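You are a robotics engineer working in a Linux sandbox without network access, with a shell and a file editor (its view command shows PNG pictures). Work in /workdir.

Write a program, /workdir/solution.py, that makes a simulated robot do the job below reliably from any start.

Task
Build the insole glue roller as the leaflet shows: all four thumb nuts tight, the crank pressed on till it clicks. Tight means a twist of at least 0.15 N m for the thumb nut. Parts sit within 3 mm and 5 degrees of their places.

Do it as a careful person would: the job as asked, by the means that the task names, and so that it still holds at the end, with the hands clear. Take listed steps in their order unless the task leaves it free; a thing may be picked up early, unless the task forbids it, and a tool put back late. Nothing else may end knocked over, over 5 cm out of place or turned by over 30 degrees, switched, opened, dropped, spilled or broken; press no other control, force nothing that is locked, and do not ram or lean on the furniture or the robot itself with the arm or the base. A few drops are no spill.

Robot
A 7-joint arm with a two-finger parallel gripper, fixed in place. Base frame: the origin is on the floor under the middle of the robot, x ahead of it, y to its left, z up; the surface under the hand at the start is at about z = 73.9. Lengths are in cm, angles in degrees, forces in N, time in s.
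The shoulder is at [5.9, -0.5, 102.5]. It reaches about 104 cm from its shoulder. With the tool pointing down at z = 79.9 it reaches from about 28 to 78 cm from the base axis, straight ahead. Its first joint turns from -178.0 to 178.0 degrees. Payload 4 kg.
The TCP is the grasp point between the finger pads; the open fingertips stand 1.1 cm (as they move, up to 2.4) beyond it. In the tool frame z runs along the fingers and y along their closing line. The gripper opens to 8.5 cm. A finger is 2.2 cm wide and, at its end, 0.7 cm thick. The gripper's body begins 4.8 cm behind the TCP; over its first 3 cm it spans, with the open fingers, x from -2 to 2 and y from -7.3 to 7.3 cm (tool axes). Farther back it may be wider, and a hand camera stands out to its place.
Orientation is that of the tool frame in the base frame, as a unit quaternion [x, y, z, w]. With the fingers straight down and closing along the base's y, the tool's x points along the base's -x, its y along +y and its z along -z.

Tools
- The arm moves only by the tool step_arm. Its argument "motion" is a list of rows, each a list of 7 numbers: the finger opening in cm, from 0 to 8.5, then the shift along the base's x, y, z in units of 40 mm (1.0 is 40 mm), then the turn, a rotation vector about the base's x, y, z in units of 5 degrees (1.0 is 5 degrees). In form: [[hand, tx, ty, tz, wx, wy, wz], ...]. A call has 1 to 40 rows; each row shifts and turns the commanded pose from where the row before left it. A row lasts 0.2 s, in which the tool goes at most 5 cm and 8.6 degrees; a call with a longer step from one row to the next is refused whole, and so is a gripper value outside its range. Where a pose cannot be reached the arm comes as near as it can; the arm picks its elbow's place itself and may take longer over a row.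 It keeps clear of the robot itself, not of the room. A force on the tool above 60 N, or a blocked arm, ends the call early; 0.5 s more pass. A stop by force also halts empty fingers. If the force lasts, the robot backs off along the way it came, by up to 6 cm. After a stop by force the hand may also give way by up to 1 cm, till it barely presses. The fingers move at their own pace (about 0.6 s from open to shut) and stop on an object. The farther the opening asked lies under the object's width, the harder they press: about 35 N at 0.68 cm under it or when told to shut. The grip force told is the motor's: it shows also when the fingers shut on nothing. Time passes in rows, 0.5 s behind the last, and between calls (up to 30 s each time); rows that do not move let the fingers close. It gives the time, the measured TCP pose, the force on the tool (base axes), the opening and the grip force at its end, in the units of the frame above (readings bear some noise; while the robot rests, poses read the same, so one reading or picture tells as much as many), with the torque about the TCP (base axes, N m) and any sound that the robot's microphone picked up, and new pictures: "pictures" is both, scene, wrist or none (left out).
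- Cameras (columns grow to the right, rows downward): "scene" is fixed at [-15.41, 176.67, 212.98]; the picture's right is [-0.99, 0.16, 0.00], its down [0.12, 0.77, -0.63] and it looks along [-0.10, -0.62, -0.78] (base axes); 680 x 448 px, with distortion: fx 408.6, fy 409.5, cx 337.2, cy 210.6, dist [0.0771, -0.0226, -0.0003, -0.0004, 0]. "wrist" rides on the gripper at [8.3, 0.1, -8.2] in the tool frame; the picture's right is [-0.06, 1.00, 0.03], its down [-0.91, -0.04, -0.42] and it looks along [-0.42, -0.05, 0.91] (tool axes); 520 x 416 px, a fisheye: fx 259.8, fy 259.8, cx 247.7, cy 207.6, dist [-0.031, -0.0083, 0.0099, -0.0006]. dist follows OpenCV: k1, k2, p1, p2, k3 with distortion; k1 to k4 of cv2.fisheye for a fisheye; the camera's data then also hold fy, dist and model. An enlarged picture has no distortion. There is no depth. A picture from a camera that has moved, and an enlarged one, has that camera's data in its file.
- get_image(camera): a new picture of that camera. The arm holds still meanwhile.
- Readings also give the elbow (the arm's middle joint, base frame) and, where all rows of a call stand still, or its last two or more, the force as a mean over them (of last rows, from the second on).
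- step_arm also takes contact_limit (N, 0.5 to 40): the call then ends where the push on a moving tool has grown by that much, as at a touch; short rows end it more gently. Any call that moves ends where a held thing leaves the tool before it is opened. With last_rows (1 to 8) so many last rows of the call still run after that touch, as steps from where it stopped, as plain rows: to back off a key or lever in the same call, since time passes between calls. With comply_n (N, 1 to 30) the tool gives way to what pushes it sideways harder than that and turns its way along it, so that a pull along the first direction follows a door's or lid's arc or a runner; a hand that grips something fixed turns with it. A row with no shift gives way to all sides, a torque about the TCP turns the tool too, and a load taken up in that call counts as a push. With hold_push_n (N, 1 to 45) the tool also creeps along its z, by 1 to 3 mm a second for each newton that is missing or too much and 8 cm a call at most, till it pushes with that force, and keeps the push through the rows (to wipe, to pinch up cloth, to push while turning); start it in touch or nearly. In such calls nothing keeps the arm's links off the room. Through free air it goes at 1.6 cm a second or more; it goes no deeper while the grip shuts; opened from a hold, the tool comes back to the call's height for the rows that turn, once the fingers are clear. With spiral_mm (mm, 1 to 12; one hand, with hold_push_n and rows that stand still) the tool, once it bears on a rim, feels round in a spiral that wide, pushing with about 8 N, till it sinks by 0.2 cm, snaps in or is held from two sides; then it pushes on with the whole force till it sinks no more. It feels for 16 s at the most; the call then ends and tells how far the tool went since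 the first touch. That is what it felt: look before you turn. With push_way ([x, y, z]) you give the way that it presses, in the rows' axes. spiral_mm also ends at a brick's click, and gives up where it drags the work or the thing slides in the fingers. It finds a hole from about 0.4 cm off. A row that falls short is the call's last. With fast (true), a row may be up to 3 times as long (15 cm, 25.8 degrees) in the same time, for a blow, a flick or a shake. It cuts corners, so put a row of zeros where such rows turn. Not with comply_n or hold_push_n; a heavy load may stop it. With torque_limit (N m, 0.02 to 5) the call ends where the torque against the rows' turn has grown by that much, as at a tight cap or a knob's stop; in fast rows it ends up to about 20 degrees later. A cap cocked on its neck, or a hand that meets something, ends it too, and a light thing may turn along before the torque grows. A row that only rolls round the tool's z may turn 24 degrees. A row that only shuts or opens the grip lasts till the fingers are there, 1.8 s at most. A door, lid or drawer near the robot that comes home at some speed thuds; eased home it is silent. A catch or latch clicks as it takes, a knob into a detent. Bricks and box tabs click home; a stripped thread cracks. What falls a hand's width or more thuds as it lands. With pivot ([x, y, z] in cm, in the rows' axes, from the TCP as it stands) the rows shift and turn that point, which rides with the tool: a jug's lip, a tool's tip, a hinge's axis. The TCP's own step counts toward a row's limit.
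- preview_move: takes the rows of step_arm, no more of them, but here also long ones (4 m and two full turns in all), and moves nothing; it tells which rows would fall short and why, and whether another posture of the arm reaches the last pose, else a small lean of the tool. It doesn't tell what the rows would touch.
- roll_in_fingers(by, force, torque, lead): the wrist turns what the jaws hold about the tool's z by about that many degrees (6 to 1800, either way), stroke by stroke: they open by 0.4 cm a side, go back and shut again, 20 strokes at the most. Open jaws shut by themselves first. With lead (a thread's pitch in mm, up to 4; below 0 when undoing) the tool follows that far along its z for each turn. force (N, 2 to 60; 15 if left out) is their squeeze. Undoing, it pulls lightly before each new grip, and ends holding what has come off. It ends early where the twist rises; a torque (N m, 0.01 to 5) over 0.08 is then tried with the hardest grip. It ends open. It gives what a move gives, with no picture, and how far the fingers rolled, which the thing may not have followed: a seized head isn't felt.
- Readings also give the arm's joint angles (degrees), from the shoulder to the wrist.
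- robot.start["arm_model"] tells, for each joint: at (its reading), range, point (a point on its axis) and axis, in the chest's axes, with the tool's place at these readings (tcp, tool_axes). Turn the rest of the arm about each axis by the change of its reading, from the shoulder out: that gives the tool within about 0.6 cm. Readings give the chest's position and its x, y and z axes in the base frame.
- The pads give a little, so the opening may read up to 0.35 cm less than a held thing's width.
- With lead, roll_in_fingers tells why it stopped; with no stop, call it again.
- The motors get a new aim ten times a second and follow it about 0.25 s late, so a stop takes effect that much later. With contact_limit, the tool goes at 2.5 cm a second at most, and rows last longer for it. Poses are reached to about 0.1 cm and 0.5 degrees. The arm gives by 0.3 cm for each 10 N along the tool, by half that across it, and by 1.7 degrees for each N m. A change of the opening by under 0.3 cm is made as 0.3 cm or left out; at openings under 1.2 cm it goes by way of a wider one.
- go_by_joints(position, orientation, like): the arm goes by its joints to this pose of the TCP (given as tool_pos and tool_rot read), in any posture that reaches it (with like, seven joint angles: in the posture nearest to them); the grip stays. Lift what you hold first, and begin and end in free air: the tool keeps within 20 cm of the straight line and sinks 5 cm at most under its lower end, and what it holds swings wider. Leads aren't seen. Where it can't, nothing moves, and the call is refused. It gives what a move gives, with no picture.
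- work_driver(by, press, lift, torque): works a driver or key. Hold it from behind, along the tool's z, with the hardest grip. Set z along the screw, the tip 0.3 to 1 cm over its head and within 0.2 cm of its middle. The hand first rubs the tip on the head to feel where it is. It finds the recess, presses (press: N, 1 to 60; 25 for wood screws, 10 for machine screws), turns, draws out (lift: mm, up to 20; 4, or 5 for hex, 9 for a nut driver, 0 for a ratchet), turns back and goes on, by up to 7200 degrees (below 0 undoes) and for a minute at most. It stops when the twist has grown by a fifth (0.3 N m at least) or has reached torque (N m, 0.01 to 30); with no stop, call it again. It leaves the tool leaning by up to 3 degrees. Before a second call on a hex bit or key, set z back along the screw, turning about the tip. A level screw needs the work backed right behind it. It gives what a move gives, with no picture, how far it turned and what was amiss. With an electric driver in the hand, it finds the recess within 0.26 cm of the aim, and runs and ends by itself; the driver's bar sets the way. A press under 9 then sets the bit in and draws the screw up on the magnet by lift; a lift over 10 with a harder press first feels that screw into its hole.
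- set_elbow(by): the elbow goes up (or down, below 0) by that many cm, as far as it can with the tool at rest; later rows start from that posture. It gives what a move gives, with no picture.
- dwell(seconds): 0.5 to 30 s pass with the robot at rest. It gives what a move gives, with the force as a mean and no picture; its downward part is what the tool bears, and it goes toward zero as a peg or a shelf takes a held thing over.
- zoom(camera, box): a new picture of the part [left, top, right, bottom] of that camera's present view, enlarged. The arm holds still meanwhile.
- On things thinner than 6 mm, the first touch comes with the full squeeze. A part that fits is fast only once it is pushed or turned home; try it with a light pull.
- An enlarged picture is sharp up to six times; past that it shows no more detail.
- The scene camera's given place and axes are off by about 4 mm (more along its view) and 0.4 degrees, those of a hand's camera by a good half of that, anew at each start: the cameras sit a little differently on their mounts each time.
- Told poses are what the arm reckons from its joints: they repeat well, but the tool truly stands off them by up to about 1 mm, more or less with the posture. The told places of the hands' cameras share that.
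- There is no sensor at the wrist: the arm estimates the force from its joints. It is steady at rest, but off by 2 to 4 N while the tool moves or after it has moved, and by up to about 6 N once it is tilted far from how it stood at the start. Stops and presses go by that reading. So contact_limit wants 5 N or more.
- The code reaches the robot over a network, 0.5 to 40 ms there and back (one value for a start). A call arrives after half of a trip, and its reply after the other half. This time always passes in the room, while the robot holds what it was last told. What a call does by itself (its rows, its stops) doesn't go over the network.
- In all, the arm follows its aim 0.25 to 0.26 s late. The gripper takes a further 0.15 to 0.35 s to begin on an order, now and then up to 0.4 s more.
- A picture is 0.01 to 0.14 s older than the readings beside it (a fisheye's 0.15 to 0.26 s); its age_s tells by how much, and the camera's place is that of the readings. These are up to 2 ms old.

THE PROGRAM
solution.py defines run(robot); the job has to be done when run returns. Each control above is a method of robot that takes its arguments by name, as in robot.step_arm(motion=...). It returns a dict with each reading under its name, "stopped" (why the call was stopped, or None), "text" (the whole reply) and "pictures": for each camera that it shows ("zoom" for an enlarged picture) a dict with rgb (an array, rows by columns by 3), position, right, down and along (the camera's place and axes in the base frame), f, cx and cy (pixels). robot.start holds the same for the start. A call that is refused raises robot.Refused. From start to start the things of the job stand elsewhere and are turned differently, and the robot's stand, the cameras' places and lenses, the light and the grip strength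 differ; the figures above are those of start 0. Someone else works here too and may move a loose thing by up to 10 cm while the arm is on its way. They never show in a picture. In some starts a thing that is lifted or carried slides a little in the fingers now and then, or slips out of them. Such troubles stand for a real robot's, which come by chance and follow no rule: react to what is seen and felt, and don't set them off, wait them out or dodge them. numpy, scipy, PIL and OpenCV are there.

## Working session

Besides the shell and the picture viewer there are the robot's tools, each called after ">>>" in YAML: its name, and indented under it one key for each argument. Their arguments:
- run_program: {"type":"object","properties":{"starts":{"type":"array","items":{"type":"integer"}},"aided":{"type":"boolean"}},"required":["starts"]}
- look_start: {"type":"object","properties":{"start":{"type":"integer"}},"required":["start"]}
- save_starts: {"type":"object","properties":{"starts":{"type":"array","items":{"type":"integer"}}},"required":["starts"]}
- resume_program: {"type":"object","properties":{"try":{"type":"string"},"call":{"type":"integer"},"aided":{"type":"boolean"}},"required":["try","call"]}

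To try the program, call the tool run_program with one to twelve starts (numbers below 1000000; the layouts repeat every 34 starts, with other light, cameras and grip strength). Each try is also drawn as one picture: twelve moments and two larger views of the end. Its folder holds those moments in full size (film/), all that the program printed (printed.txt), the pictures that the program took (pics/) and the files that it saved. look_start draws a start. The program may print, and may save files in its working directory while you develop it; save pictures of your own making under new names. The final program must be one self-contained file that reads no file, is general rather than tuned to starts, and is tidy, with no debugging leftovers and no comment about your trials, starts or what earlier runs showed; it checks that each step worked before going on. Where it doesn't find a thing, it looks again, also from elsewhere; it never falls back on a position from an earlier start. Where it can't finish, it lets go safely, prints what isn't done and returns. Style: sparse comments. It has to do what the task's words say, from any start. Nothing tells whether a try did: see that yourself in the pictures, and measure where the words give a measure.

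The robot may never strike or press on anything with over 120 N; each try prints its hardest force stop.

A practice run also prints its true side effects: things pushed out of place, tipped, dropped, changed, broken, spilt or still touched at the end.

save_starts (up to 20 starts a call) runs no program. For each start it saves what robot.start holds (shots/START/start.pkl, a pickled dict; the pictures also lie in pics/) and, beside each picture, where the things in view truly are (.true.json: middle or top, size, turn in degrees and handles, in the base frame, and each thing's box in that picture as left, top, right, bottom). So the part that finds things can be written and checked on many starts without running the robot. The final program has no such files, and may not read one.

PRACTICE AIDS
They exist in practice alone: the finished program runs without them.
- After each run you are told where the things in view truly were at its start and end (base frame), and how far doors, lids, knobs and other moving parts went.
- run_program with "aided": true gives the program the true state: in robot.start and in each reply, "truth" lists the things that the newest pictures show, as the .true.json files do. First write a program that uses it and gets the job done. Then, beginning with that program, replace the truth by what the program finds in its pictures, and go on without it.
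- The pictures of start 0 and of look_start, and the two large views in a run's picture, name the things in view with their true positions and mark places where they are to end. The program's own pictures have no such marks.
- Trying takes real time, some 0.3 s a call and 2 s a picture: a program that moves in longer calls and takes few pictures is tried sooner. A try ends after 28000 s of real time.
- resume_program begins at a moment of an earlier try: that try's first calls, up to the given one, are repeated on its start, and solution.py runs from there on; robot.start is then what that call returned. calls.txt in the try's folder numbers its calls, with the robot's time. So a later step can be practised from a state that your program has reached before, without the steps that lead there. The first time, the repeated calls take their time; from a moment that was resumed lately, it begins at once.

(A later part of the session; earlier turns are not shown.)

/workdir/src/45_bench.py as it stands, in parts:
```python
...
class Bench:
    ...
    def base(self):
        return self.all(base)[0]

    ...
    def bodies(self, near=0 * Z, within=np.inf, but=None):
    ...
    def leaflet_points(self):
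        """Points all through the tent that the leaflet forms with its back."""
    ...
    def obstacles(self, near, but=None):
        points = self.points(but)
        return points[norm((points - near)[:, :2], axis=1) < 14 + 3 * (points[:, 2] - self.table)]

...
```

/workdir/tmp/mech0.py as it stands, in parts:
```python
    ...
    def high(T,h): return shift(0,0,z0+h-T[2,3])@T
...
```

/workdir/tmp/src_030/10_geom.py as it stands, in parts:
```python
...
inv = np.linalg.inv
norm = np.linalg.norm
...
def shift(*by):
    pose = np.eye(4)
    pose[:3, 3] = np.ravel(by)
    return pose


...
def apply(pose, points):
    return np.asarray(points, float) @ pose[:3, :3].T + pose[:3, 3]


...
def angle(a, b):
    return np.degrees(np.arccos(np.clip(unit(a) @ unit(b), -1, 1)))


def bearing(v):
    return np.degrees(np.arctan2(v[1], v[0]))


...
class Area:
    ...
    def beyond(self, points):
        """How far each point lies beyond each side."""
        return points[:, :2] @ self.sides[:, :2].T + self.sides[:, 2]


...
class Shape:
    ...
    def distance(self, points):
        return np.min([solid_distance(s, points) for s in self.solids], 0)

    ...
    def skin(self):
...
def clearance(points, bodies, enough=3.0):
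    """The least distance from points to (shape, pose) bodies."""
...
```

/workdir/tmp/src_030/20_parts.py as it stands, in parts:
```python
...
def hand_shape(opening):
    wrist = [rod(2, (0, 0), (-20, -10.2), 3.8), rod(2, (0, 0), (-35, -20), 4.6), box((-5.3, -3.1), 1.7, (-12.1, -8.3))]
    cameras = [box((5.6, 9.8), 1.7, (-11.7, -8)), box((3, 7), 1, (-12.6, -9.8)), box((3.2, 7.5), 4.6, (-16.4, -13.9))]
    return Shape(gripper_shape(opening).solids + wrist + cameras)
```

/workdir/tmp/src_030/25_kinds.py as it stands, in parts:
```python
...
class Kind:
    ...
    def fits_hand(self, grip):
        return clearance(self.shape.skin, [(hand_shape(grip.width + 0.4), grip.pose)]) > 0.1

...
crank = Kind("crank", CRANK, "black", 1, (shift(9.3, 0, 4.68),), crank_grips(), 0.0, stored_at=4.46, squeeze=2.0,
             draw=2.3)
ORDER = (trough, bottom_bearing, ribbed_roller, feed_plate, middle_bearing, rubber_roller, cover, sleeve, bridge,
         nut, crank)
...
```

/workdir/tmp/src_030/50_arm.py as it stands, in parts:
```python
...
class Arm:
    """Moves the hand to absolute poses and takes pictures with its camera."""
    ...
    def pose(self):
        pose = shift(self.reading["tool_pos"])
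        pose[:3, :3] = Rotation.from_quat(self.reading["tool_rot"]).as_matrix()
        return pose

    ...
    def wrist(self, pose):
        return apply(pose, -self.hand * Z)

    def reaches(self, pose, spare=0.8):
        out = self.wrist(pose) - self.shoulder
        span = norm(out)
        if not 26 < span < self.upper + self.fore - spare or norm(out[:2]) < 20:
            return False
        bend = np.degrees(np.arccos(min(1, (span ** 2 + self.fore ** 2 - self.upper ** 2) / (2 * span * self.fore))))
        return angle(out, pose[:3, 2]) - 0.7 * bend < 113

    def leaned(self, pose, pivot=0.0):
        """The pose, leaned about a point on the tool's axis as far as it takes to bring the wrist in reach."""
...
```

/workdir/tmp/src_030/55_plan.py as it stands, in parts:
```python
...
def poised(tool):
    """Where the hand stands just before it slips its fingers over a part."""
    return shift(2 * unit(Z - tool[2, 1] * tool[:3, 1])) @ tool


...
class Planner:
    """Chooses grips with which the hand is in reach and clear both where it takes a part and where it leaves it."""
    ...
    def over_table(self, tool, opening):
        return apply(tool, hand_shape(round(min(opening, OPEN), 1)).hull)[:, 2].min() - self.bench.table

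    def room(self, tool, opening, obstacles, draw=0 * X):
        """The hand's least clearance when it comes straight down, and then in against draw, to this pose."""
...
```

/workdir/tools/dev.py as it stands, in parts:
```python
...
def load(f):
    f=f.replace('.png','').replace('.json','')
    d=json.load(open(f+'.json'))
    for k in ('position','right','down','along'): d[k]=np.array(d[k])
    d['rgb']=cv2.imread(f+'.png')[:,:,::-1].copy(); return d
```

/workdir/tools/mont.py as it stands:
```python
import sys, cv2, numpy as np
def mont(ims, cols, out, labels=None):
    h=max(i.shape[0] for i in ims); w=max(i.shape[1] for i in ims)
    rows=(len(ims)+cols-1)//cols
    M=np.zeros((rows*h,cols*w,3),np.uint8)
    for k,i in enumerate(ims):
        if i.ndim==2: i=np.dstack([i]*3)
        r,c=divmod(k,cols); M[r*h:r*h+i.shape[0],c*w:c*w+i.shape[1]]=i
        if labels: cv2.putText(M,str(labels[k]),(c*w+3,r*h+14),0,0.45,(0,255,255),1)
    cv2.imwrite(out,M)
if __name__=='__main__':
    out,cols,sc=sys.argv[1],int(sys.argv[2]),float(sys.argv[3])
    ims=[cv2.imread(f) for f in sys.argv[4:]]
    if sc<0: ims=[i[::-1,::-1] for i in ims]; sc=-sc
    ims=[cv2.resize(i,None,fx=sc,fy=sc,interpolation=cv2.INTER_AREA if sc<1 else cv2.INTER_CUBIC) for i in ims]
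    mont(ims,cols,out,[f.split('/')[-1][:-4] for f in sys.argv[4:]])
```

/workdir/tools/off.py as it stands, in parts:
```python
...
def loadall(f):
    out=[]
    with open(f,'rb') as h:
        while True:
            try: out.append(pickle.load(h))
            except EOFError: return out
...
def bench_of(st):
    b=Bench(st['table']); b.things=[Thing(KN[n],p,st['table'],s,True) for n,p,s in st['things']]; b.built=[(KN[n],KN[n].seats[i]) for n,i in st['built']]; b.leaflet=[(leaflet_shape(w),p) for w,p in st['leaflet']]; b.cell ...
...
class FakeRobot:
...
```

```bash
cd /workdir; for s in 5019 30 6 2343; do echo == $s; grep -h "BASE\|changed" runs/031_start$s/log.txt | head -18 | paste - - | cut -c1-200; grep TROUBLE runs/031_start$s/log.txt | head -30; done
```

```text
== 5019
[66]   BASE [-0.  0.  0.] [-0.   -0.01 -0.11] [-0.   -0.01 -0.11] [0.87 0.83 0.83]	[66]   changed glue trough False 2.73
[110]   BASE [-0.  0.  0.] [-0.    0.   -0.13] [-0.    0.   -0.13] [0.86 0.82 0.82]	[191]   BASE [-0.  0.  0.] [-0.01 -0.05  0.02] [-0.01 -0.05  0.02] [0.85 0.84 0.84]
[191]   changed bottom bearing False 2.95	[223]   BASE [-0.  0.  0.] [-0.   -0.04 -0.03] [-0.   -0.04 -0.03] [0.82 0.8  0.8 ]
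[223]   changed ribbed roller False 3.69	[258]   BASE [-0.  0.  0.] [-0.   -0.05 -0.08] [-0.   -0.05 -0.08] [0.82 0.8  0.8 ]
[258]   changed feed plate False 3.67	[308]   BASE [-0.  0.  0.] [-0.01 -0.05 -0.04] [-0.01 -0.05 -0.04] [0.83 0.8  0.8 ]
[308]   changed middle bearing False 3.74	[338]   BASE [-0.  0.  0.] [-0.01 -0.06  0.02] [-0.01 -0.06  0.02] [0.78 0.76 0.76]
[338]   changed rubber roller False 3.65	[388]   BASE [-0.  0.  0.] [-0.02 -0.02  0.03] [-0.02 -0.02  0.03] [0.8  0.77 0.77]
[388]   changed bearing cover False 3.93	[473]   BASE [-0.  0.  0.] [-0.03 -0.03  0.07] [-0.03 -0.03  0.07] [0.79 0.76 0.76]
[473]   changed buffer sleeve False 4.5	[502]   BASE [-0.  0.  0.] [ 0.01 -0.01  0.07] [ 0.01 -0.01  0.07] [0.81 0.77 0.77]
[96] TROUBLE stopped in row 21: the held thing left the tool; the commanded pose is now the measured one
[587] TROUBLE stopped in row 15: the held thing left the tool; the commanded pose is now the measured one
== 30
[65]   BASE [ 0. -0. -0.] [-0.01  0.01 -0.02] [-0.01  0.01 -0.02] [0.87 0.84 0.84]	[65]   changed glue trough False 2.38
[113]   BASE [ 0. -0. -0.] [ 0.    0.   -0.03] [ 0.    0.   -0.03] [0.88 0.84 0.84]	[113]   changed bottom bearing False 2.73
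[142]   BASE [ 0. -0. -0.] [ 0.   -0.   -0.07] [ 0.   -0.   -0.07] [0.86 0.83 0.83]	[142]   changed ribbed roller False 3.19
[171]   BASE [ 0. -0. -0.] [-0.01 -0.   -0.06] [-0.01 -0.   -0.06] [0.85 0.81 0.81]	[171]   changed feed plate False 3.31
[219]   BASE [ 0. -0. -0.] [-0.01 -0.01 -0.16] [-0.01 -0.01 -0.16] [0.85 0.81 0.81]	[219]   changed middle bearing False 3.57
[247]   BASE [ 0. -0. -0.] [-0.   -0.   -0.08] [-0.   -0.   -0.08] [0.83 0.79 0.79]	[247]   changed rubber roller False 3.54
[293]   BASE [ 0. -0. -0.] [-0.03 -0.02 -0.09] [-0.03 -0.02 -0.09] [0.83 0.79 0.79]	[293]   changed bearing cover False 4.14
[386]   BASE [ 0. -0. -0.] [-0.02 -0.01 -0.11] [-0.02 -0.01 -0.11] [0.83 0.8  0.8 ]	[386]   changed buffer sleeve False 4.67
[414]   BASE [ 0. -0. -0.] [ 0.01 -0.02 -0.07] [ 0.01 -0.02 -0.07] [0.82 0.79 0.79]	[414]   changed top bridge False 4.36
[779] TROUBLE the hand met something on its way to the crank
== 6
[72]   BASE [-0.  0.  0.] [-0.01  0.01  0.04] [-0.01  0.01  0.04] [0.9  0.87 0.87]	[72]   changed glue trough False 2.76
[121]   BASE [-0.  0.  0.] [ 0.01 -0.   -0.  ] [ 0.01 -0.   -0.  ] [0.9  0.86 0.86]	[121]   changed bottom bearing False 3.22
[151]   BASE [-0.  0.  0.] [-0.02 -0.    0.02] [-0.02 -0.    0.02] [0.87 0.84 0.84]	[151]   changed ribbed roller False 3.83
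[181]   BASE [-0.  0.  0.] [-0.   -0.01  0.03] [-0.   -0.01  0.03] [0.88 0.84 0.84]	[181]   changed feed plate False 3.72
[247]   BASE [-0.  0.  0.] [-0.01  0.01  0.01] [-0.01  0.01  0.01] [0.86 0.82 0.82]	[247]   changed middle bearing False 4.13
[276]   BASE [-0.  0.  0.] [-0.  0. -0.] [-0.  0. -0.] [0.86 0.82 0.82]	[276]   changed rubber roller False 4.17
[323]   BASE [-0.  0.  0.] [ 0.    0.01 -0.  ] [ 0.    0.01 -0.  ] [0.86 0.82 0.82]	[323]   changed bearing cover False 4.49
[434]   BASE [-0.  0.  0.] [-0.    0.01 -0.04] [-0.    0.01 -0.04] [0.86 0.82 0.82]	[507]   BASE [-0.  0.  0.] [ 0.01  0.01 -0.06] [ 0.01  0.01 -0.06] [0.86 0.82 0.82]
[507]   changed buffer sleeve False 4.86	[535]   BASE [-0.  0.  0.] [ 0.02  0.01 -0.02] [ 0.02  0.01 -0.02] [0.86 0.83 0.83]
[412] TROUBLE the buffer sleeve has slid too far in the fingers
[456] TROUBLE the buffer sleeve is not in the fingers
== 2343
[65]   BASE [0. 0. 0.] [ 0.   -0.    0.04] [ 0.   -0.    0.04] [0.88 0.84 0.84]	[65]   changed glue trough False 2.49
[114]   BASE [0. 0. 0.] [ 0.    0.01 -0.02] [ 0.    0.01 -0.02] [0.87 0.83 0.83]	[114]   changed bottom bearing False 2.78
[144]   BASE [0. 0. 0.] [ 0.01  0.01 -0.02] [ 0.01  0.01 -0.02] [0.87 0.83 0.83]	[144]   changed ribbed roller False 3.24
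[206]   BASE [0. 0. 0.] [0.01 0.   0.03] [0.01 0.   0.03] [0.85 0.81 0.81]	[206]   changed feed plate False 3.27
[255]   BASE [0. 0. 0.] [0.02 0.01 0.02] [0.02 0.01 0.02] [0.84 0.8  0.8 ]	[255]   changed middle bearing False 3.33
[283]   BASE [0. 0. 0.] [0.02 0.01 0.03] [0.02 0.01 0.03] [0.84 0.8  0.8 ]	[283]   changed rubber roller False 3.69
[330]   BASE [0. 0. 0.] [0.03 0.01 0.01] [0.03 0.01 0.01] [0.83 0.8  0.8 ]	[330]   changed bearing cover False 4.08
[427]   BASE [0. 0. 0.] [ 0.03  0.01 -0.05] [ 0.03  0.01 -0.05] [0.83 0.8  0.8 ]	[427]   changed buffer sleeve False 4.65
[455]   BASE [0. 0. 0.] [ 0.01  0.01 -0.04] [ 0.01  0.01 -0.04] [0.82 0.78 0.78]	[455]   changed top bridge False 4.09
[154] TROUBLE stopped in row 6: the held thing left the tool; the commanded pose is now the measured one
```

```bash
cd /workdir; n=$(grep -n "crank direct\|crank RELAY" runs/031_start30/log.txt | head -1 | cut -d: -f1); tail -n +$((n-3)) runs/031_start30/log.txt | head -70 | cut -c1-220
```

```text
[509]   seen [0.01 0.02 0.8  0.  ] [0.79 0.97]
[511]   rolled 40.0 1 None 3.76
[514] SNAP 1146.5
[514] crank RELAY cost 0.0 0.33 1.08 w 2.2 tilt 0.0 15.0 drop 0
[524]   inhand [ 0.01  0.01 -0.05] [ 0.26  0.32 -0.03] [0.81 0.75] 2.28 33.5
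[527]   inhand [-0.03 -0.03 -0.05] [-0.01  0.13 -0.  ] [0.8  0.74] 2.28 33.9
[532] crank RELAY cost 0.54 0.72 0.62 w 2.2 tilt 10.0 10.0 drop 0
[541]   inhand [-0.09  0.02  0.24] [-0.05  0.92  0.12] [0.92 0.87] 2.2 33.6
[543]   inhand [-0.03  0.01  0.2 ] [ 0.39  0.12 -0.02] [0.98 0.93] 2.2 34.2
[548] crank RELAY cost 0.38 0.27 0.34 w 2.2 tilt 0.0 0.0 drop 0
[557]   inhand [ 0.05 -0.01  0.15] [ 0.09 -0.74 -0.01] [0.83 0.78] 2.2 33.9
[559]   inhand [ 0.   -0.01  0.19] [ 0.21 -0.64 -0.02] [0.78 0.72] 2.2 33.7
[564] crank RELAY cost 0.54 0.81 0.69 w 2.2 tilt 10.0 10.0 drop 0
[573]   inhand [-0.02  0.02  0.15] [-0.08 -0.21  0.27] [0.94 0.88] 2.2 34.4
[575]   inhand [-0.04  0.02  0.14] [-0.12 -0.33  0.23] [0.97 0.91] 2.2 33.5
[580] crank RELAY cost 0.38 0.27 1.27 w 2.2 tilt 0.0 0.0 drop 0
[589]   inhand [-0.05  0.01  0.15] [-0.08 -0.61  0.03] [0.89 0.83] 2.2 33.4
[591]   inhand [-0.05 -0.02  0.07] [ 0.09 -0.61  0.03] [0.75 0.69] 2.2 34.3
[596] crank RELAY cost 0.33 1.12 1.28 w 2.2 tilt 24.81 24.81 drop 0
[605]   inhand [-0.03 -0.01  0.18] [-0.09 -1.24 -0.03] [0.92 0.86] 2.28 33.9
[607]   inhand [-0.07  0.01  0.16] [-0.12 -0.9  -0.  ] [0.87 0.8 ] 2.28 33.7
[612] crank RELAY cost 0.54 0.75 1.18 w 2.2 tilt 10.0 10.0 drop 0
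[621]   inhand [-0.09  0.01  0.28] [ 0.29  0.72 -0.  ] [0.92 0.86] 2.2 33.9
[623]   inhand [-0.05 -0.01  0.3 ] [ 0.65  0.12 -0.13] [0.96 0.9 ] 2.2 34.0
[628] crank RELAY cost 0.75 0.79 1.84 w 2.2 tilt 15.0 15.0 drop 0
[637]   inhand [-0.06  0.    0.14] [ 0.05 -0.08 -0.01] [0.86 0.82] 2.2 34.2
[639]   inhand [-0.11 -0.03  0.23] [ 0.13 -0.3   0.03] [0.84 0.77] 2.2 34.0
[644] crank RELAY cost 0.0 0.75 2.35 w 2.2 tilt 15.0 15.0 drop 0
[653]   inhand [-0.03  0.    0.13] [-0.29 -0.39  0.03] [0.81 0.76] 2.28 34.2
[655]   inhand [-0.08 -0.02  0.25] [ 0.05 -0.55  0.  ] [0.84 0.79] 2.28 33.6
[660] crank RELAY cost 0.54 0.58 1.78 w 2.2 tilt 10.0 10.0 drop 0
[669]   inhand [-0.06 -0.01  0.17] [ 0.4  -0.42  0.05] [0.97 0.91] 2.2 33.8
[671]   inhand [-0.03  0.01  0.15] [ 0.39 -0.37  0.  ] [0.97 0.91] 2.2 33.6
[676] crank RELAY cost 0.38 2.34 1.92 w 2.2 tilt 0.0 0.0 drop 0
[685]   inhand [-0.04  0.01  0.17] [-0.   -0.29  0.01] [0.81 0.78] 2.2 33.6
[687]   inhand [-0.05 -0.02  0.19] [ 0.08 -0.4  -0.  ] [0.8  0.73] 2.2 33.5
[692] crank RELAY cost 0.54 0.91 2.38 w 2.2 tilt 10.0 10.0 drop 0
[701]   inhand [-0.1   0.02  0.2 ] [ 0.26 -0.12  0.08] [0.96 0.9 ] 2.2 34.2
[703]   inhand [-0.12 -0.01  0.16] [ 0.35 -0.25  0.09] [0.99 0.93] 2.2 33.8
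[708] crank RELAY cost 0.38 0.45 2.22 w 2.2 tilt 0.0 0.0 drop 0
[717]   inhand [-0.02  0.02  0.2 ] [-0.01 -0.56  0.01] [0.84 0.77] 2.2 33.7
[719]   inhand [-0.04 -0.02  0.2 ] [ 0.16 -0.55  0.02] [0.79 0.73] 2.2 33.6
[724] crank RELAY cost 0.54 0.7 0.91 w 2.2 tilt 10.0 10.0 drop 0
[733]   inhand [-0.07  0.04  0.25] [ 0.33 -0.42  0.06] [0.96 0.91] 2.2 34.0
[735]   inhand [-0.06  0.03  0.23] [ 0.43 -0.52 -0.02] [0.98 0.92] 2.2 33.9
[740] crank RELAY cost 0.38 2.43 2.76 w 2.2 tilt 0.0 0.0 drop 0
[749]   inhand [-0.04  0.02  0.16] [-0.06 -0.52  0.01] [0.88 0.82] 2.2 33.6
[751]   inhand [-0.01 -0.    0.12] [ 0.19 -0.51 -0.01] [0.81 0.78] 2.2 33.9
[756] crank RELAY cost 0.33 1.14 2.93 w 2.2 tilt 24.81 24.81 drop 0
[765]   inhand [-0.04  0.02  0.13] [-0.17 -0.6   0.06] [0.9  0.83] 2.28 34.0
[767]   inhand [-0.05  0.    0.13] [-0.03 -0.52  0.01] [0.85 0.79] 2.28 34.0
[772] crank RELAY cost 0.17 1.04 2.62 w 2.2 tilt 17.96 17.96 drop 0
[779] TROUBLE the hand met something on its way to the crank
[795]   examined crank [ 26.89 -47.    76.84] 4 [ 26.71 -46.08  76.84] 15.0 0.91
[795] crank RELAY cost 0.38 1.4 1.92 w 2.2 tilt 30.0 30.0 drop 0
[804]   inhand [-0.17  0.03  0.21] [-0.54 -0.07  0.04] [0.81 0.78] 2.2 33.8
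[806]   inhand [-0.19 -0.02  0.25] [-0.37 -0.14  0.02] [0.86 0.81] 2.2 34.0
[811] crank RELAY cost 0.33 1.15 2.79 w 2.2 tilt 24.81 24.81 drop 0
[820]   inhand [-0.07  0.    0.18] [-0.16 -0.93  0.03] [0.89 0.83] 2.28 33.7
[822]   inhand [-0.07  0.03  0.19] [-0.07 -0.65 -0.01] [0.86 0.8 ] 2.28 34.1
[827] crank RELAY cost 0.38 0.34 2.24 w 2.2 tilt 0.0 0.0 drop 0
[836]   inhand [-0.04  0.01  0.12] [-0.04 -0.5   0.02] [0.84 0.82] 2.2 34.5
[838]   inhand [-0.07 -0.04  0.16] [ 0.2  -0.48  0.01] [0.78 0.73] 2.2 34.4
[843] crank RELAY cost 0.92 0.92 3.01 w 2.2 tilt 17.96 17.96 drop 0
[852]   inhand [-0.12  0.    0.18] [0.26 0.94 0.03] [0.87 0.8 ] 2.2 33.8
[854]   inhand [-0.05  0.01  0.12] [-0.03 -0.73 -0.03] [0.9  0.92] 2.2 34.5
[859] crank RELAY cost 0.33 1.22 3.4 w 2.2 tilt 24.81 24.81 drop 0
[868]   inhand [ 0.02 -0.02  0.16] [-0.49 -1.21  0.02] [0.91 0.84] 2.28 33.9
[870]   inhand [0.02 0.   0.17] [-0.36 -0.82 -0.02] [0.84 0.78] 2.28 33.5
[875] crank RELAY cost 0.38 2.33 2.26 w 2.2 tilt 0.0 0.0 drop 0
```

View /workdir/runs/031_start30/film.png

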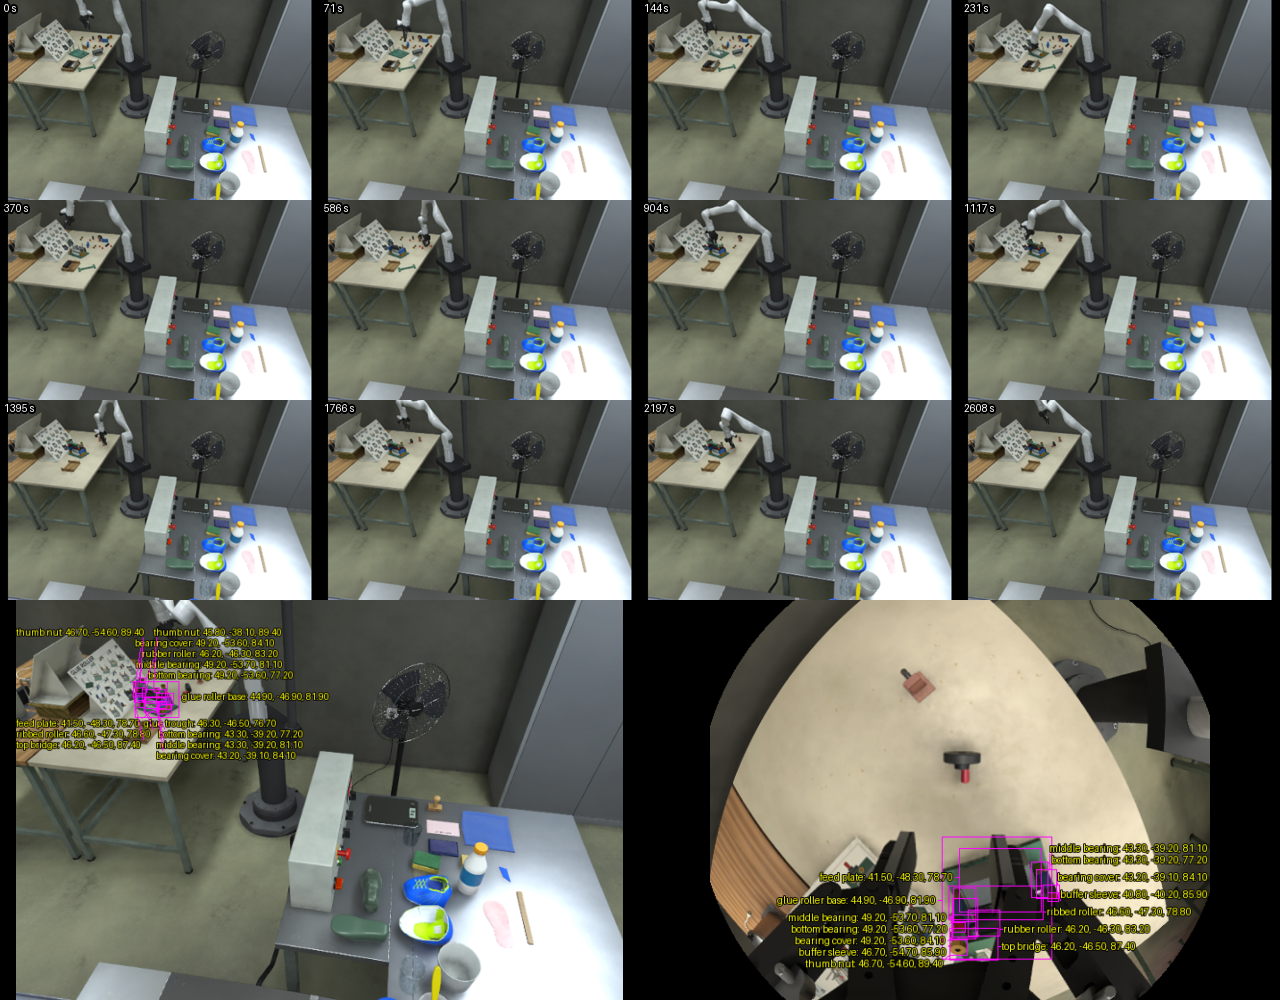

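```bash
cd /workdir; sed -n 90,200p src/55_plan.py; cat tmp/t_reach.py; sed -n 1,30p tmp/t_mc.py
```

```text
                    if room > (-0.08 if like and drop >= like.drop else 0.08) and total < best.cost:
                        best = Stop(total, tool, seat, 0.25, drop)
        return best

    def free_spots(self, kind, near):
        """Roomy places on the bare table, within easy reach."""
        (spots, inset), around = self.bench.sure_ground(), kind.shape.radius + 3
        handy = np.abs(norm((spots - self.arm.shoulder)[:, :2], axis=1) - 51) < 15
        bare = cKDTree(self.bench.ground).query_ball_point(spots, around, return_length=True) / (np.pi * around ** 2)
        room = cKDTree(self.bench.points()[:, :2]).query(spots[:, :2])[0] - kind.shape.radius
        merit = np.minimum(room, 7) + 6 * bare + 0.7 * inset - norm(spots - near, axis=1) / 15
        chosen = []
        for k in np.argsort(-merit):
            if handy[k] and room[k] > 0.5 and len(chosen) < 4 and all(norm(spots[k] - spot) > 10 for spot in chosen):
                chosen.append(spots[k])
        return [(spot, self.bench.obstacles(spot)) for spot in chosen]

    def park(self, kind, grip, spots, rest, limit=np.inf, spins=range(0, 360, 30)):
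        """Where the fingers stand out under the part, it is let go just above the table."""
        best = NOWHERE
        for rank, (spot, obstacles) in enumerate(spots):
            poses = [shift(spot) @ turn(spin * Z) @ rest for spin in (spins[:1] if kind.round_in(rest) else spins)]
            for cost, tool, pose in self.postures(kind, grip, [(pose, pose, 3 * Z) for pose in poses])[:30]:
                drop = max(0, 0.2 - self.over_table(tool, grip.width))
                cost += 0.5 * rank + 6 * drop
                if drop < 0.75 and cost < min(best.cost, limit):
                    room = self.room(shift(drop * Z) @ tool, grip.width + 1, obstacles)
                    if room > 0.5 and cost + 1.5 - room < best.cost:
                        best = Stop(cost + 1.5 - room, tool, pose, 0.5, drop)
        return best

    def transfer(self, things, least, place):
        """The best plan for one of the things; least is the room that the hand needs where it takes it."""
        kind, best = things[0].kind, Plan(np.inf, None, None, None)
        obstacles = {thing: self.bench.obstacles(thing.centre, thing) for thing in things}
        for grip in sorted(kind.grips, key=lambda g: g.cost):
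            if grip.cost > best.cost - 0.5:
                break
            pick = self.pick(kind, grip, obstacles, least, best.cost - grip.cost)
            if pick is not NOWHERE and kind.fits_hand(grip):
                stop = place(kind, grip, limit=best.cost - grip.cost - pick.cost)
                if grip.cost + pick.cost + stop.cost < best.cost:
                    best = Plan(grip.cost + pick.cost + stop.cost, grip, pick, stop)
        return best if best.grip else None

    def to_seat(self, things):
        return self.transfer(things, 0.25, partial(self.seat, obstacles=self.bench.obstacles(self.bench.base.centre)))

    def next_move(self, things):
        """Onto a seat; where that is awkward, first to a place or a face on the table from which it is easier."""
        kind, best = things[0].kind, self.to_seat(things)
        if best and best.cost < AWKWARD:
            return best
        least, limit = (0.25, best.cost - 3) if best else (-0.1, np.inf)
        spots, relays = self.free_spots(kind, things[0].centre), []
        parks = [partial(self.park, spots=spots, rest=rest) for rest in kind.rests]
        for park in parks:
            plan = self.transfer(things, least, park)
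            then = plan and self.to_seat([Thing(kind, plan.place.target, self.bench.table)])
            if then and then.cost < limit:
                return plan
            if plan and not best:
                relays.append((plan, park))
        for (plan, park), spin in itertools.product(relays, range(0, 360, 60)):
            stop = park(kind, plan.grip, spins=[spin])
            if stop is not NOWHERE:
                parked = [Thing(kind, stop.target, self.bench.table)]
                if self.to_seat(parked) or (park is not parks[0] and self.transfer(parked, 0.25, parks[0])):
                    return plan._replace(place=stop)
        return relays[0][0] if relays else best

    def make_room(self, thing):
        """A plan that moves the nearest loose neighbour of a hemmed-in thing aside, or None."""
        points = apply(thing.pose, thing.kind.shape.skin)
        gaps = {other: clearance(points, other.bodies, 6) for other in self.bench.things
                if other is not thing and other.kind.seats and not other.kind.stored_at}
        for other in sorted((other for other in gaps if gaps[other] < 5), key=gaps.get):
            spots = self.free_spots(other.kind, other.centre)
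            plan = self.transfer([other], -0.1, partial(self.park, spots=spots, rest=other.kind.rests[0]))
            if plan:
                return plan
        return None

    def shove(self, thing):
        """Two poses between which the fingertips push a thing that cannot be gripped toward open table, or None."""
        bench, reach, found = self.bench, fingertip(RAKE), []
        others, everything = bench.obstacles(thing.centre, thing), bench.obstacles(thing.centre)
        inward = (self.arm.shoulder - thing.centre) * (X + Y)
        for course, yaw, tilt in itertools.product(range(0, 360, 15), range(0, 360, 90), (0, -25, 25)):
            way = heading(course)
            tip = thing.centre + way * (((thing.hull - thing.centre) @ way).min() - 2.2)
            tip[2] = max(thing.hull[:, 2].min(), bench.table)
            start = self.arm.leaned(hand_pose(tip + 1.5 * Z, course + yaw, tilt) @ shift(-reach * Z), reach)
            start = shift((tip[2] - bench.table + 0.4 - self.over_table(start, RAKE)) * Z) @ start
            rooms = (self.room(shift(on * way) @ start, RAKE, others if on else everything) for on in (0, 3, 6))
            if norm((bench.ground - thing.centre - 9 * way)[:, :2], axis=1).min() < 2 and all(r > 0.15 for r in rooms):
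                free = clearance(others, [(thing.kind.shape, shift(5 * way) @ thing.pose)])
                nearer = way @ unit(inward) * max(0, norm(inward) - 60) / 6
                found.append((free - 5 * (free < 0) + nearer - abs(tilt) / 50, start, shift(6 * way) @ start))
        return max(found, key=lambda f: f[0])[1:] if found else None


exec(open('/workdir/tools/off.py').read())
import json
def layout(s):
    th=[t for n in ('scene','wrist') for t in json.load(open(f'/workdir/shots/{s}/pics/000_{n}.true.json'))['things']]
    t=[t for t in th if 'base' in t['name']][0]; tab=t['foot_top_z'][0]
    b=Bench(tab); b.add(Thing(base,shift(*t['centre'][:2],tab)@turn(t['yaw']*Z)@shift(0,1.45,0),tab)); return b,Arm(FakeRobot(s)),th
if __name__=='__main__':
  for s in range(34):
    b,a,_=layout(s); pl=Planner(a,b); B=b.base.pose; tl=[]
    for seat in nut.seats:
        c=(B@seat)[:3,3]+.9*Z
        tl.append([next(t for t in range(60) if a.reaches(shift(up*Z)@hand_pose(c,a.azimuth(c),t)@shift(0,0,.5-fingertip(2.4)),.5)) for up in (0.8,2.3)])
    b.built=[(k,x) for k in ORDER[:-1] for x in k.seats]; ob=b.obstacles(B[:3,3]); ok=[]
    for g in sorted(crank.grips,key=lambda g:g.cost):
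        tool=B@crank.seats[0]@g.pose
        if a.reaches(tool) and a.reaches(shift(2.3*B[:3,0])@tool) and crank.fits_hand(g) and pl.room(tool,g.width+.6,ob)>.3:
            z=g.pose[:3,2]; ok.append((g.width,round(np.degrees(np.arctan2(z[1],-z[2]))),round(np.degrees(np.arcsin(-z[0]))),'o' if g.pose[0,0]>0 else 'i'))
    print(s,round(norm((B[:3,3]-a.shoulder)[:2])),round(wrap(bearing(B[:3,0])-a.azimuth(B[:3,3]))),[t for t in tl if t[1]],len(ok),*[' '.join(map(str,o))+';' for o in ok[:3]])
exec(open('/workdir/tools/off.py').read())
from scipy.spatial import ConvexHull
def stable(kind):
    pts=rng.uniform(kind.shape.low,kind.shape.high,(20000,3)); com=pts[kind.shape.contains(pts)].mean(0); d=unit(rng.normal(size=3)-Z*.7)
    h=lambda d:((kind.shape.hull-com)@d.T).max(0)
    for s in np.geomspace(.12,.002,150):
        c=np.vstack([d,unit(d+rng.normal(size=(30,3))*s/2)]); d=c[h(c).argmin()]
    return kind.lying(unit(np.cross(d,-Z))*angle(d,-Z))
def chain(pl,th):
    ch=[]
    for i in range(9):
        p=pl.next_move([th]) or pl.make_room(th)
        if not p:
            s=pl.shove(th); ch.append('shove' if s else 'NONE')
            if not s: break
            way=unit(s[1][:3,3]-s[0][:3,3]); oth=pl.bench.points(th)
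            for k in range(24):
                if clearance(oth,[(th.kind.shape,shift(.2*way)@th.pose)])>0: th.pose=shift(.2*way)@th.pose
            continue
        d=any(p.place.target is s for s in th.kind.seats)
        ch.append(f"{'D' if d else 'r' if p.pick.target is th else 'aside'}{angle(p.pick.tool[:3,2],-Z):.0f}/{angle(p.place.tool[:3,2],-Z):.0f}w{p.grip.width}")
        if d: break
        p.pick.target.pose=p.place.target; pl.failed.append(p.place.tool)
    return ch
RUNS=sorted(glob.glob('/workdir/runs/02[23]_*/state.pkl'))
def case(seed):
    global rng; rng=np.random.default_rng(seed)
    f=RUNS[rng.integers(len(RUNS))]; s=int(f.split('start')[1].split('/')[0]); st=loadall(f); st=st[rng.integers(len(st))]; b=bench_of(st)
    kind=next(k for k in ORDER if b.open_seats(k))
    if not b.all(kind): return
```

```bash
cd /workdir; cat > tmp/t_crank.py <<'E'
exec(open('/workdir/tools/off.py').read())
def arm_of(st,s):
    a=Arm(FakeRobot(s%34)); a.shoulder=st['shoulder']; a.upper,a.fore,a.hand=st['links']; a.aim=st['aim']; a.reading=st['reading']; return a
def report(f,verbose):
    s=int(f.split('start')[1].split('/')[0]); sts=loadall(f); st=[x for x in sts if len(x['built'])==18] or sts[-1:]; st=st[0]
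    b=bench_of(st); b.built=[(k,x) for k in ORDER[:-1] for x in k.seats]; b.things=[t for t in b.things if t.kind in (base,cradle,crank,stand)]
    a=arm_of(st,s); pl=Planner(a,b); B=b.base.pose; ob=b.obstacles(b.base.centre); draw=2.3*B[:3,0]; ok=[]
    mach=np.vstack([apply(p,sh.skin) for sh,p in b.bodies()])
    for g in sorted(crank.grips,key=lambda g:g.cost):
        tool=B@crank.seats[0]@g.pose
        if tool[2,2]>-.45 or abs(tool[2,1])>.8 or not a.reaches(tool,-1) or not crank.fits_hand(g): continue
        z=g.pose[:3,2]; name=f"w{g.width} roll{np.degrees(np.arctan2(z[1],-z[2])):.0f} lean{np.degrees(np.arcsin(-z[0])):.0f} {'o' if g.pose[0,0]>0 else 'i'}"
        sp=a.upper+a.fore-norm(a.wrist(shift(draw)@tool)-a.shoulder); room=pl.room(tool,g.width+.5,ob,draw)
        if a.reaches(tool) and sp>.5 and room>.08: ok.append(name+f' r{room:.2f} sp{sp:.1f}')
        if verbose:
            hand=hand_shape(round(g.width+.5,1)); way=[tool,shift(draw)@tool]+[a.leaned(shift(draw+up*Z)@poised(tool)) for up in range(0,13,2)]
            c=clearance(mach,[(hand,p) for p in way])
            if c>-.3 and pl.over_table(tool,g.width+.5)>0: print('  ',name,'spare %.2f room %.2f table %.2f overhang %.1f machine %.2f leaflet %.2f'%(sp,room,pl.over_table(tool,g.width+.5),b.explored.beyond(apply(tool,hand.hull)).max(),c,clearance(b.leaflet_points(),[(hand,p) for p in way])))
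    print(f.split('/')[-2],s%34,len(ok),ok[:3],flush=True)
if __name__=='__main__':
    for f in sys.argv[2:]: report(f,int(sys.argv[1]))
E
python tmp/t_crank.py 1 runs/031_start30/state.pkl runs/022_start30/state.pkl runs/022_start32/state.pkl
```

```text
   w2.2 roll0 lean-0 o spare -1.95 room -0.37 table 4.21 overhang -13.5 machine -0.21 leaflet -0.37
   w2.2 roll30 lean-0 o spare 1.02 room -0.16 table 3.24 overhang -15.7 machine -0.16 leaflet 0.14
   w2.2 roll45 lean-0 o spare 1.17 room -0.20 table 2.86 overhang -16.7 machine 0.85 leaflet -0.20
   w5.5 roll30 lean10 o spare -2.86 room -0.67 table 2.23 overhang -15.4 machine -0.16 leaflet -0.67
   w5.5 roll30 lean10 i spare -2.86 room -0.11 table 2.23 overhang -19.6 machine -0.11 leaflet 2.31
   w5.5 roll45 lean10 o spare -2.72 room -0.79 table 1.57 overhang -16.2 machine 0.32 leaflet -0.79
   w5.5 roll45 lean10 i spare -2.72 room 0.32 table 1.57 overhang -20.4 machine 0.32 leaflet 1.83
031_start30 30 0 []
   w2.2 roll0 lean-0 o spare -1.95 room -0.24 table 4.21 overhang -11.9 machine -0.21 leaflet -0.24
   w2.2 roll30 lean-0 o spare 1.04 room -0.16 table 3.24 overhang -14.4 machine -0.16 leaflet 0.26
   w2.2 roll45 lean-0 o spare 1.19 room 0.13 table 2.86 overhang -15.5 machine 0.85 leaflet 0.13
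   w5.5 roll30 lean10 o spare -2.84 room -0.46 table 2.23 overhang -14.0 machine -0.16 leaflet -0.46
   w5.5 roll30 lean10 i spare -2.84 room -0.11 table 2.23 overhang -18.1 machine -0.11 leaflet 2.36
   w5.5 roll45 lean10 o spare -2.70 room -0.60 table 1.57 overhang -14.9 machine 0.32 leaflet -0.60
   w5.5 roll45 lean10 i spare -2.70 room 0.32 table 1.57 overhang -19.1 machine 0.32 leaflet 1.98
022_start30 30 1 ['w2.2 roll45 lean-0 o r0.13 sp1.2']
   w2.2 roll0 lean-0 o spare -0.30 room -0.21 table 4.21 overhang -14.3 machine -0.21 leaflet 3.00
   w2.2 roll30 lean-0 o spare 1.50 room -0.16 table 3.24 overhang -14.6 machine -0.16 leaflet 2.75
   w2.2 roll45 lean-0 o spare 1.16 room 0.85 table 2.86 overhang -14.8 machine 0.85 leaflet 1.86
   w5.5 roll30 lean10 o spare -2.34 room -0.16 table 2.23 overhang -14.2 machine -0.16 leaflet 2.05
   w5.5 roll30 lean10 i spare -2.34 room -0.11 table 2.23 overhang -16.1 machine -0.11 leaflet 3.00
   w5.5 roll45 lean10 o spare -2.65 room 0.32 table 1.57 overhang -14.4 machine 0.32 leaflet 1.22
   w5.5 roll45 lean10 i spare -2.65 room 0.32 table 1.57 overhang -16.6 machine 0.32 leaflet 3.00
022_start32 32 1 ['w2.2 roll45 lean-0 o r0.85 sp1.2']
```

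```bash
cd /workdir; grep -n "def find_leaflet" -A32 src/40_scan.py; cat > tmp/t_leaf2.py <<'E'
exec(open('/workdir/tmp/t_crank.py').read().split("def report")[0])
import json
for f in sorted(glob.glob('/workdir/runs/0[23]*/state.pkl')):
    s=int(f.split('start')[1].split('/')[0])
    if s%34 not in (30,32): continue
    st=loadall(f)[0]; b=bench_of(st); a=arm_of(st,s); B=b.base.pose; draw=2.3*B[:3,0]
    g=[g for g in crank.grips if g.width==2.2 and g.pose[0,0]>.99 and abs(np.degrees(np.arctan2(g.pose[1,2],-g.pose[2,2]))-45)<1][0]
    tool=B@crank.seats[0]@g.pose; hand=hand_shape(2.7); way=[tool,shift(draw)@tool]+[a.leaned(shift(draw+up*Z)@poised(tool)) for up in range(0,13,2)]
    sh,L=b.leaflet[0]; print(f.split('/')[-2],'base',B[:3,3],'shoulder',a.shoulder,'leaf w',2*sh.high[0],L[:3,3],bearing(L[:3,0]).round(1),angle(L[:3,2],Z).round(1),'spare',round(a.upper+a.fore-norm(a.wrist(shift(draw)@tool)-a.shoulder),2))
    P=b.leaflet_points()
    for p in way[:4]:
        sk=apply(inv(L)@p,hand.skin); d=sh.distance(sk); k=d.argmin(); dd=hand.distance(apply(inv(p),P)); print('   sheet dist %.2f at'%d[k],sk[k],'hand',hand.skin[k],'| pts %.2f'%dd.min(),apply(inv(L),P[dd.argmin()]))
for s in (30,32):
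    print([t for n in ('scene','wrist') for t in json.load(open(f'/workdir/shots/{s}/pics/000_{n}.true.json'))['things'] if 'leaf' in t['name']][:1])
E
python tmp/t_leaf2.py
```

```text
198:def find_leaflet(picture, work, facing):
199-    """Searches behind the work for the leaflet: a ruled sheet that leans back, with two dark drawings at its foot."""
200-    def spots(*spans):
201-        return np.vstack([spaced((x0, 0, z0), (x1, 0, z1), 0.04) for x0, z0, x1, z1 in spans])
202-
203-    grid, found = lattice(1.0, 22 * X, 15 * Y) + 22 * Y, []
204-    inked = picture.smooth.mean(2) < 0.68 * cv2.dilate(picture.smooth.mean(2), np.ones((61, 61)))
205-    signs = [(inked, spots((0.23, 0.055, 0.39, 0.055), (0.22, 0.07, 0.22, 0.17), (0.4, 0.07, 0.4, 0.17),
206-                           (0.23, 0.17, 0.39, 0.17), (0.01, 0.16, 0.1, 0.08))),
207-             (picture.colours()["bare"],
208-              spots((-0.5, -0.05, 0.5, -0.05), (-0.54, 0, -0.54, 0.25), (0.54, 0, 0.54, 0.25)))]
209-    for width, yaw in itertools.product(range(37, 50, 2), np.arange(facing - 130, facing - 49, 4)):
210-        shape, pose = leaflet_shape(width), shift(work) @ turn(yaw * Z) @ turn(-30 * X)
211-        offsets, scores = apply(turn(yaw * Z), grid), np.ones(len(grid))
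212-        for (mask, points), floor, keep in zip(signs, (0.2, 0.6), (60, 30)):
213-            pixels = picture.project(offsets[:, None] + apply(pose, width * points))
214-            scores = scores * (floor + picture.lookup(mask, pixels).mean(1)) / (floor + 1)
215-            offsets, scores = offsets[np.argsort(-scores)[:keep]], -np.sort(-scores)[:keep]
216-        edges = picture.agreement(*picture.edges_of(shape, shift(offsets[0]) @ pose)[:2], 1.1, offsets - offsets[0])
217-        best = np.argmax(scores * edges)
218-        pose = fit([picture], shape, shift(offsets[best]) @ pose, reaches=(1.0, 0.7, 0.5))
219-        found.append((scores[best] * picture.support(shape, pose, tolerance=0.8), shape, pose))
220-    return max(found, key=lambda f: f[0])
221-
222-
021_start30 base [ 46.18 -46.35  74.07] shoulder [  5.99  -0.01 102.49] leaf w 47.0 [ 52.11 -59.61  73.95] -136.2 30.0 spare 1.15
   sheet dist 2.29 at [10.72 -2.29 10.91] hand [ 9.8  1.7 -8. ] | pts 1.73 [10.5  -0.57 10.92]
   sheet dist 0.44 at [11.57 -0.44 11.98] hand [ 9.8  1.7 -8. ] | pts 0.25 [12.   -0.57 12.42]
   sheet dist 1.59 at [12.89 -1.59 12.94] hand [ 9.8  1.7 -8. ] | pts 1.18 [12.   -0.58 13.92]
   sheet dist 2.59 at [12.89 -2.59 14.68] hand [ 9.8  1.7 -8. ] | pts 2.16 [12.   -0.58 15.42]
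021_start32 base [40.4  48.35 74.51] shoulder [  6.01   0.   102.49] leaf w 41.0 [60.6  56.1  74.21] -50.4 30.0 spare 1.16
   sheet dist 4.22 at [ 0.88 -4.22 10.01] hand [ 9.8  1.7 -8. ] | pts 3.70 [ 1.5  -0.57 10.26]
   sheet dist 2.22 at [ 0.84 -2.22 11.16] hand [ 9.8  1.7 -8. ] | pts 1.86 [ 1.5  -0.58 11.76]
   sheet dist 2.91 at [ 2.25 -2.91 12.39] hand [ 9.8  1.7 -8. ] | pts 2.53 [ 3.   -0.58 11.76]
   sheet dist 3.91 at [ 2.25 -3.91 14.13] hand [ 9.8  1.7 -8. ] | pts 3.47 [ 3.   -0.57 14.76]
022_start30 base [ 46.18 -46.35  74.07] shoulder [  5.99  -0.01 102.49] leaf w 47.0 [ 52.87 -58.96  73.94] -136.2 30.0 spare 1.19
   sheet dist 2.36 at [11.76 -2.36 10.88] hand [ 9.8  1.7 -8. ] | pts 1.80 [12.   -0.57 10.92]
   sheet dist 0.51 at [12.61 -0.51 11.94] hand [ 9.8  1.7 -8. ] | pts 0.13 [12.   -0.57 12.42]
   sheet dist 1.67 at [13.92 -1.67 12.91] hand [ 9.8  1.7 -8. ] | pts 1.27 [13.5  -0.57 13.92]
   sheet dist 2.67 at [13.92 -2.67 14.64] hand [ 9.8  1.7 -8. ] | pts 2.19 [13.5  -0.58 15.42]
022_start32 base [40.4  48.35 74.52] shoulder [  6.01   0.   102.49] leaf w 41.0 [60.59 56.12 74.21] -50.4 30.0 spare 1.16
   sheet dist 4.22 at [ 0.9  -4.22 10.01] hand [ 9.8  1.7 -8. ] | pts 3.71 [ 1.5  -0.57 10.26]
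   sheet dist 2.23 at [ 0.86 -2.23 11.16] hand [ 9.8  1.7 -8. ] | pts 1.86 [ 1.5  -0.57 11.76]
   sheet dist 2.92 at [ 2.27 -2.92 12.4 ] hand [ 9.8  1.7 -8. ] | pts 2.54 [ 3.   -0.58 11.76]
   sheet dist 3.92 at [ 2.27 -3.92 14.13] hand [ 9.8  1.7 -8. ] | pts 3.48 [ 3.   -0.58 14.76]
025_start1120 base [40.37 48.39 74.51] shoulder [  6.01   0.   102.5 ] leaf w 41.0 [60.99 56.74 74.92] -51.8 30.0 spare 1.13
   sheet dist 4.45 at [ 1.03 -4.45  9.05] hand [ 9.8  1.7 -8. ] | pts 3.91 [ 1.5  -0.58  8.76]
   sheet dist 2.46 at [ 0.93 -2.46 10.2 ] hand [ 9.8  1.7 -8. ] | pts 1.97 [ 1.5  -0.58 10.26]
   sheet dist 3.11 at [ 2.35 -3.11 11.45] hand [ 9.8  1.7 -8. ] | pts 2.64 [ 3.   -0.58 11.76]
   sheet dist 4.11 at [ 2.35 -4.11 13.19] hand [ 9.8  1.7 -8. ] | pts 3.60 [ 3.   -0.58 13.26]
026_start2308 base [ 46.28 -46.4   74.11] shoulder [  6.     0.01 102.48] leaf w 47.0 [ 52.87 -58.72  73.77] -135.7 30.0 spare 0.97
   sheet dist 2.23 at [11.8  -2.23 11.19] hand [ 9.8  1.7 -8. ] | pts 1.69 [12.   -0.57 10.92]
   sheet dist 0.38 at [12.65 -0.38 12.26] hand [ 9.8  1.7 -8. ] | pts 0.24 [12.   -0.57 12.42]
   sheet dist 1.54 at [13.97 -1.54 13.22] hand [ 9.8  1.7 -8. ] | pts 1.07 [13.5  -0.57 13.92]
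   sheet dist 2.54 at [13.97 -2.54 14.95] hand [ 9.8  1.7 -8. ] | pts 2.04 [13.5  -0.57 15.42]
029_start3058 base [40.42 48.4  74.5 ] shoulder [  5.99   0.01 102.48] leaf w 41.0 [60.59 57.   73.89] -51.7 30.0 spare 1.0
   sheet dist 4.76 at [ 1.41 -4.76 10.05] hand [ 9.8  1.7 -8. ] | pts 4.19 [ 1.5  -0.58 10.26]
   sheet dist 2.77 at [ 1.3  -2.77 11.2 ] hand [ 9.8  1.7 -8. ] | pts 2.28 [ 1.5  -0.58 11.76]
   sheet dist 3.42 at [ 2.72 -3.42 12.45] hand [ 9.8  1.7 -8. ] | pts 2.95 [ 3.   -0.57 11.76]
   sheet dist 4.42 at [ 2.72 -4.42 14.19] hand [ 9.8  1.7 -8. ] | pts 3.90 [ 3.   -0.58 14.76]
031_start30 base [ 46.18 -46.35  74.07] shoulder [  5.99  -0.01 102.49] leaf w 47.0 [ 52.51 -59.12  73.97] -137.2 30.0 spare 1.17
   sheet dist 2.06 at [11.3  -2.06 11.02] hand [ 9.8  1.7 -8. ] | pts 1.64 [12.   -0.57 10.92]
   sheet dist 0.19 at [12.12 -0.19 12.1 ] hand [ 9.8  1.7 -8. ] | pts -0.20 [12.   -0.57 12.42]
   sheet dist 1.33 at [13.44 -1.33 13.07] hand [ 9.8  1.7 -8. ] | pts 1.00 [13.5  -0.57 12.42]
   sheet dist 2.33 at [13.44 -2.33 14.81] hand [ 9.8  1.7 -8. ] | pts 1.86 [13.5  -0.58 15.42]
[]
[]
```

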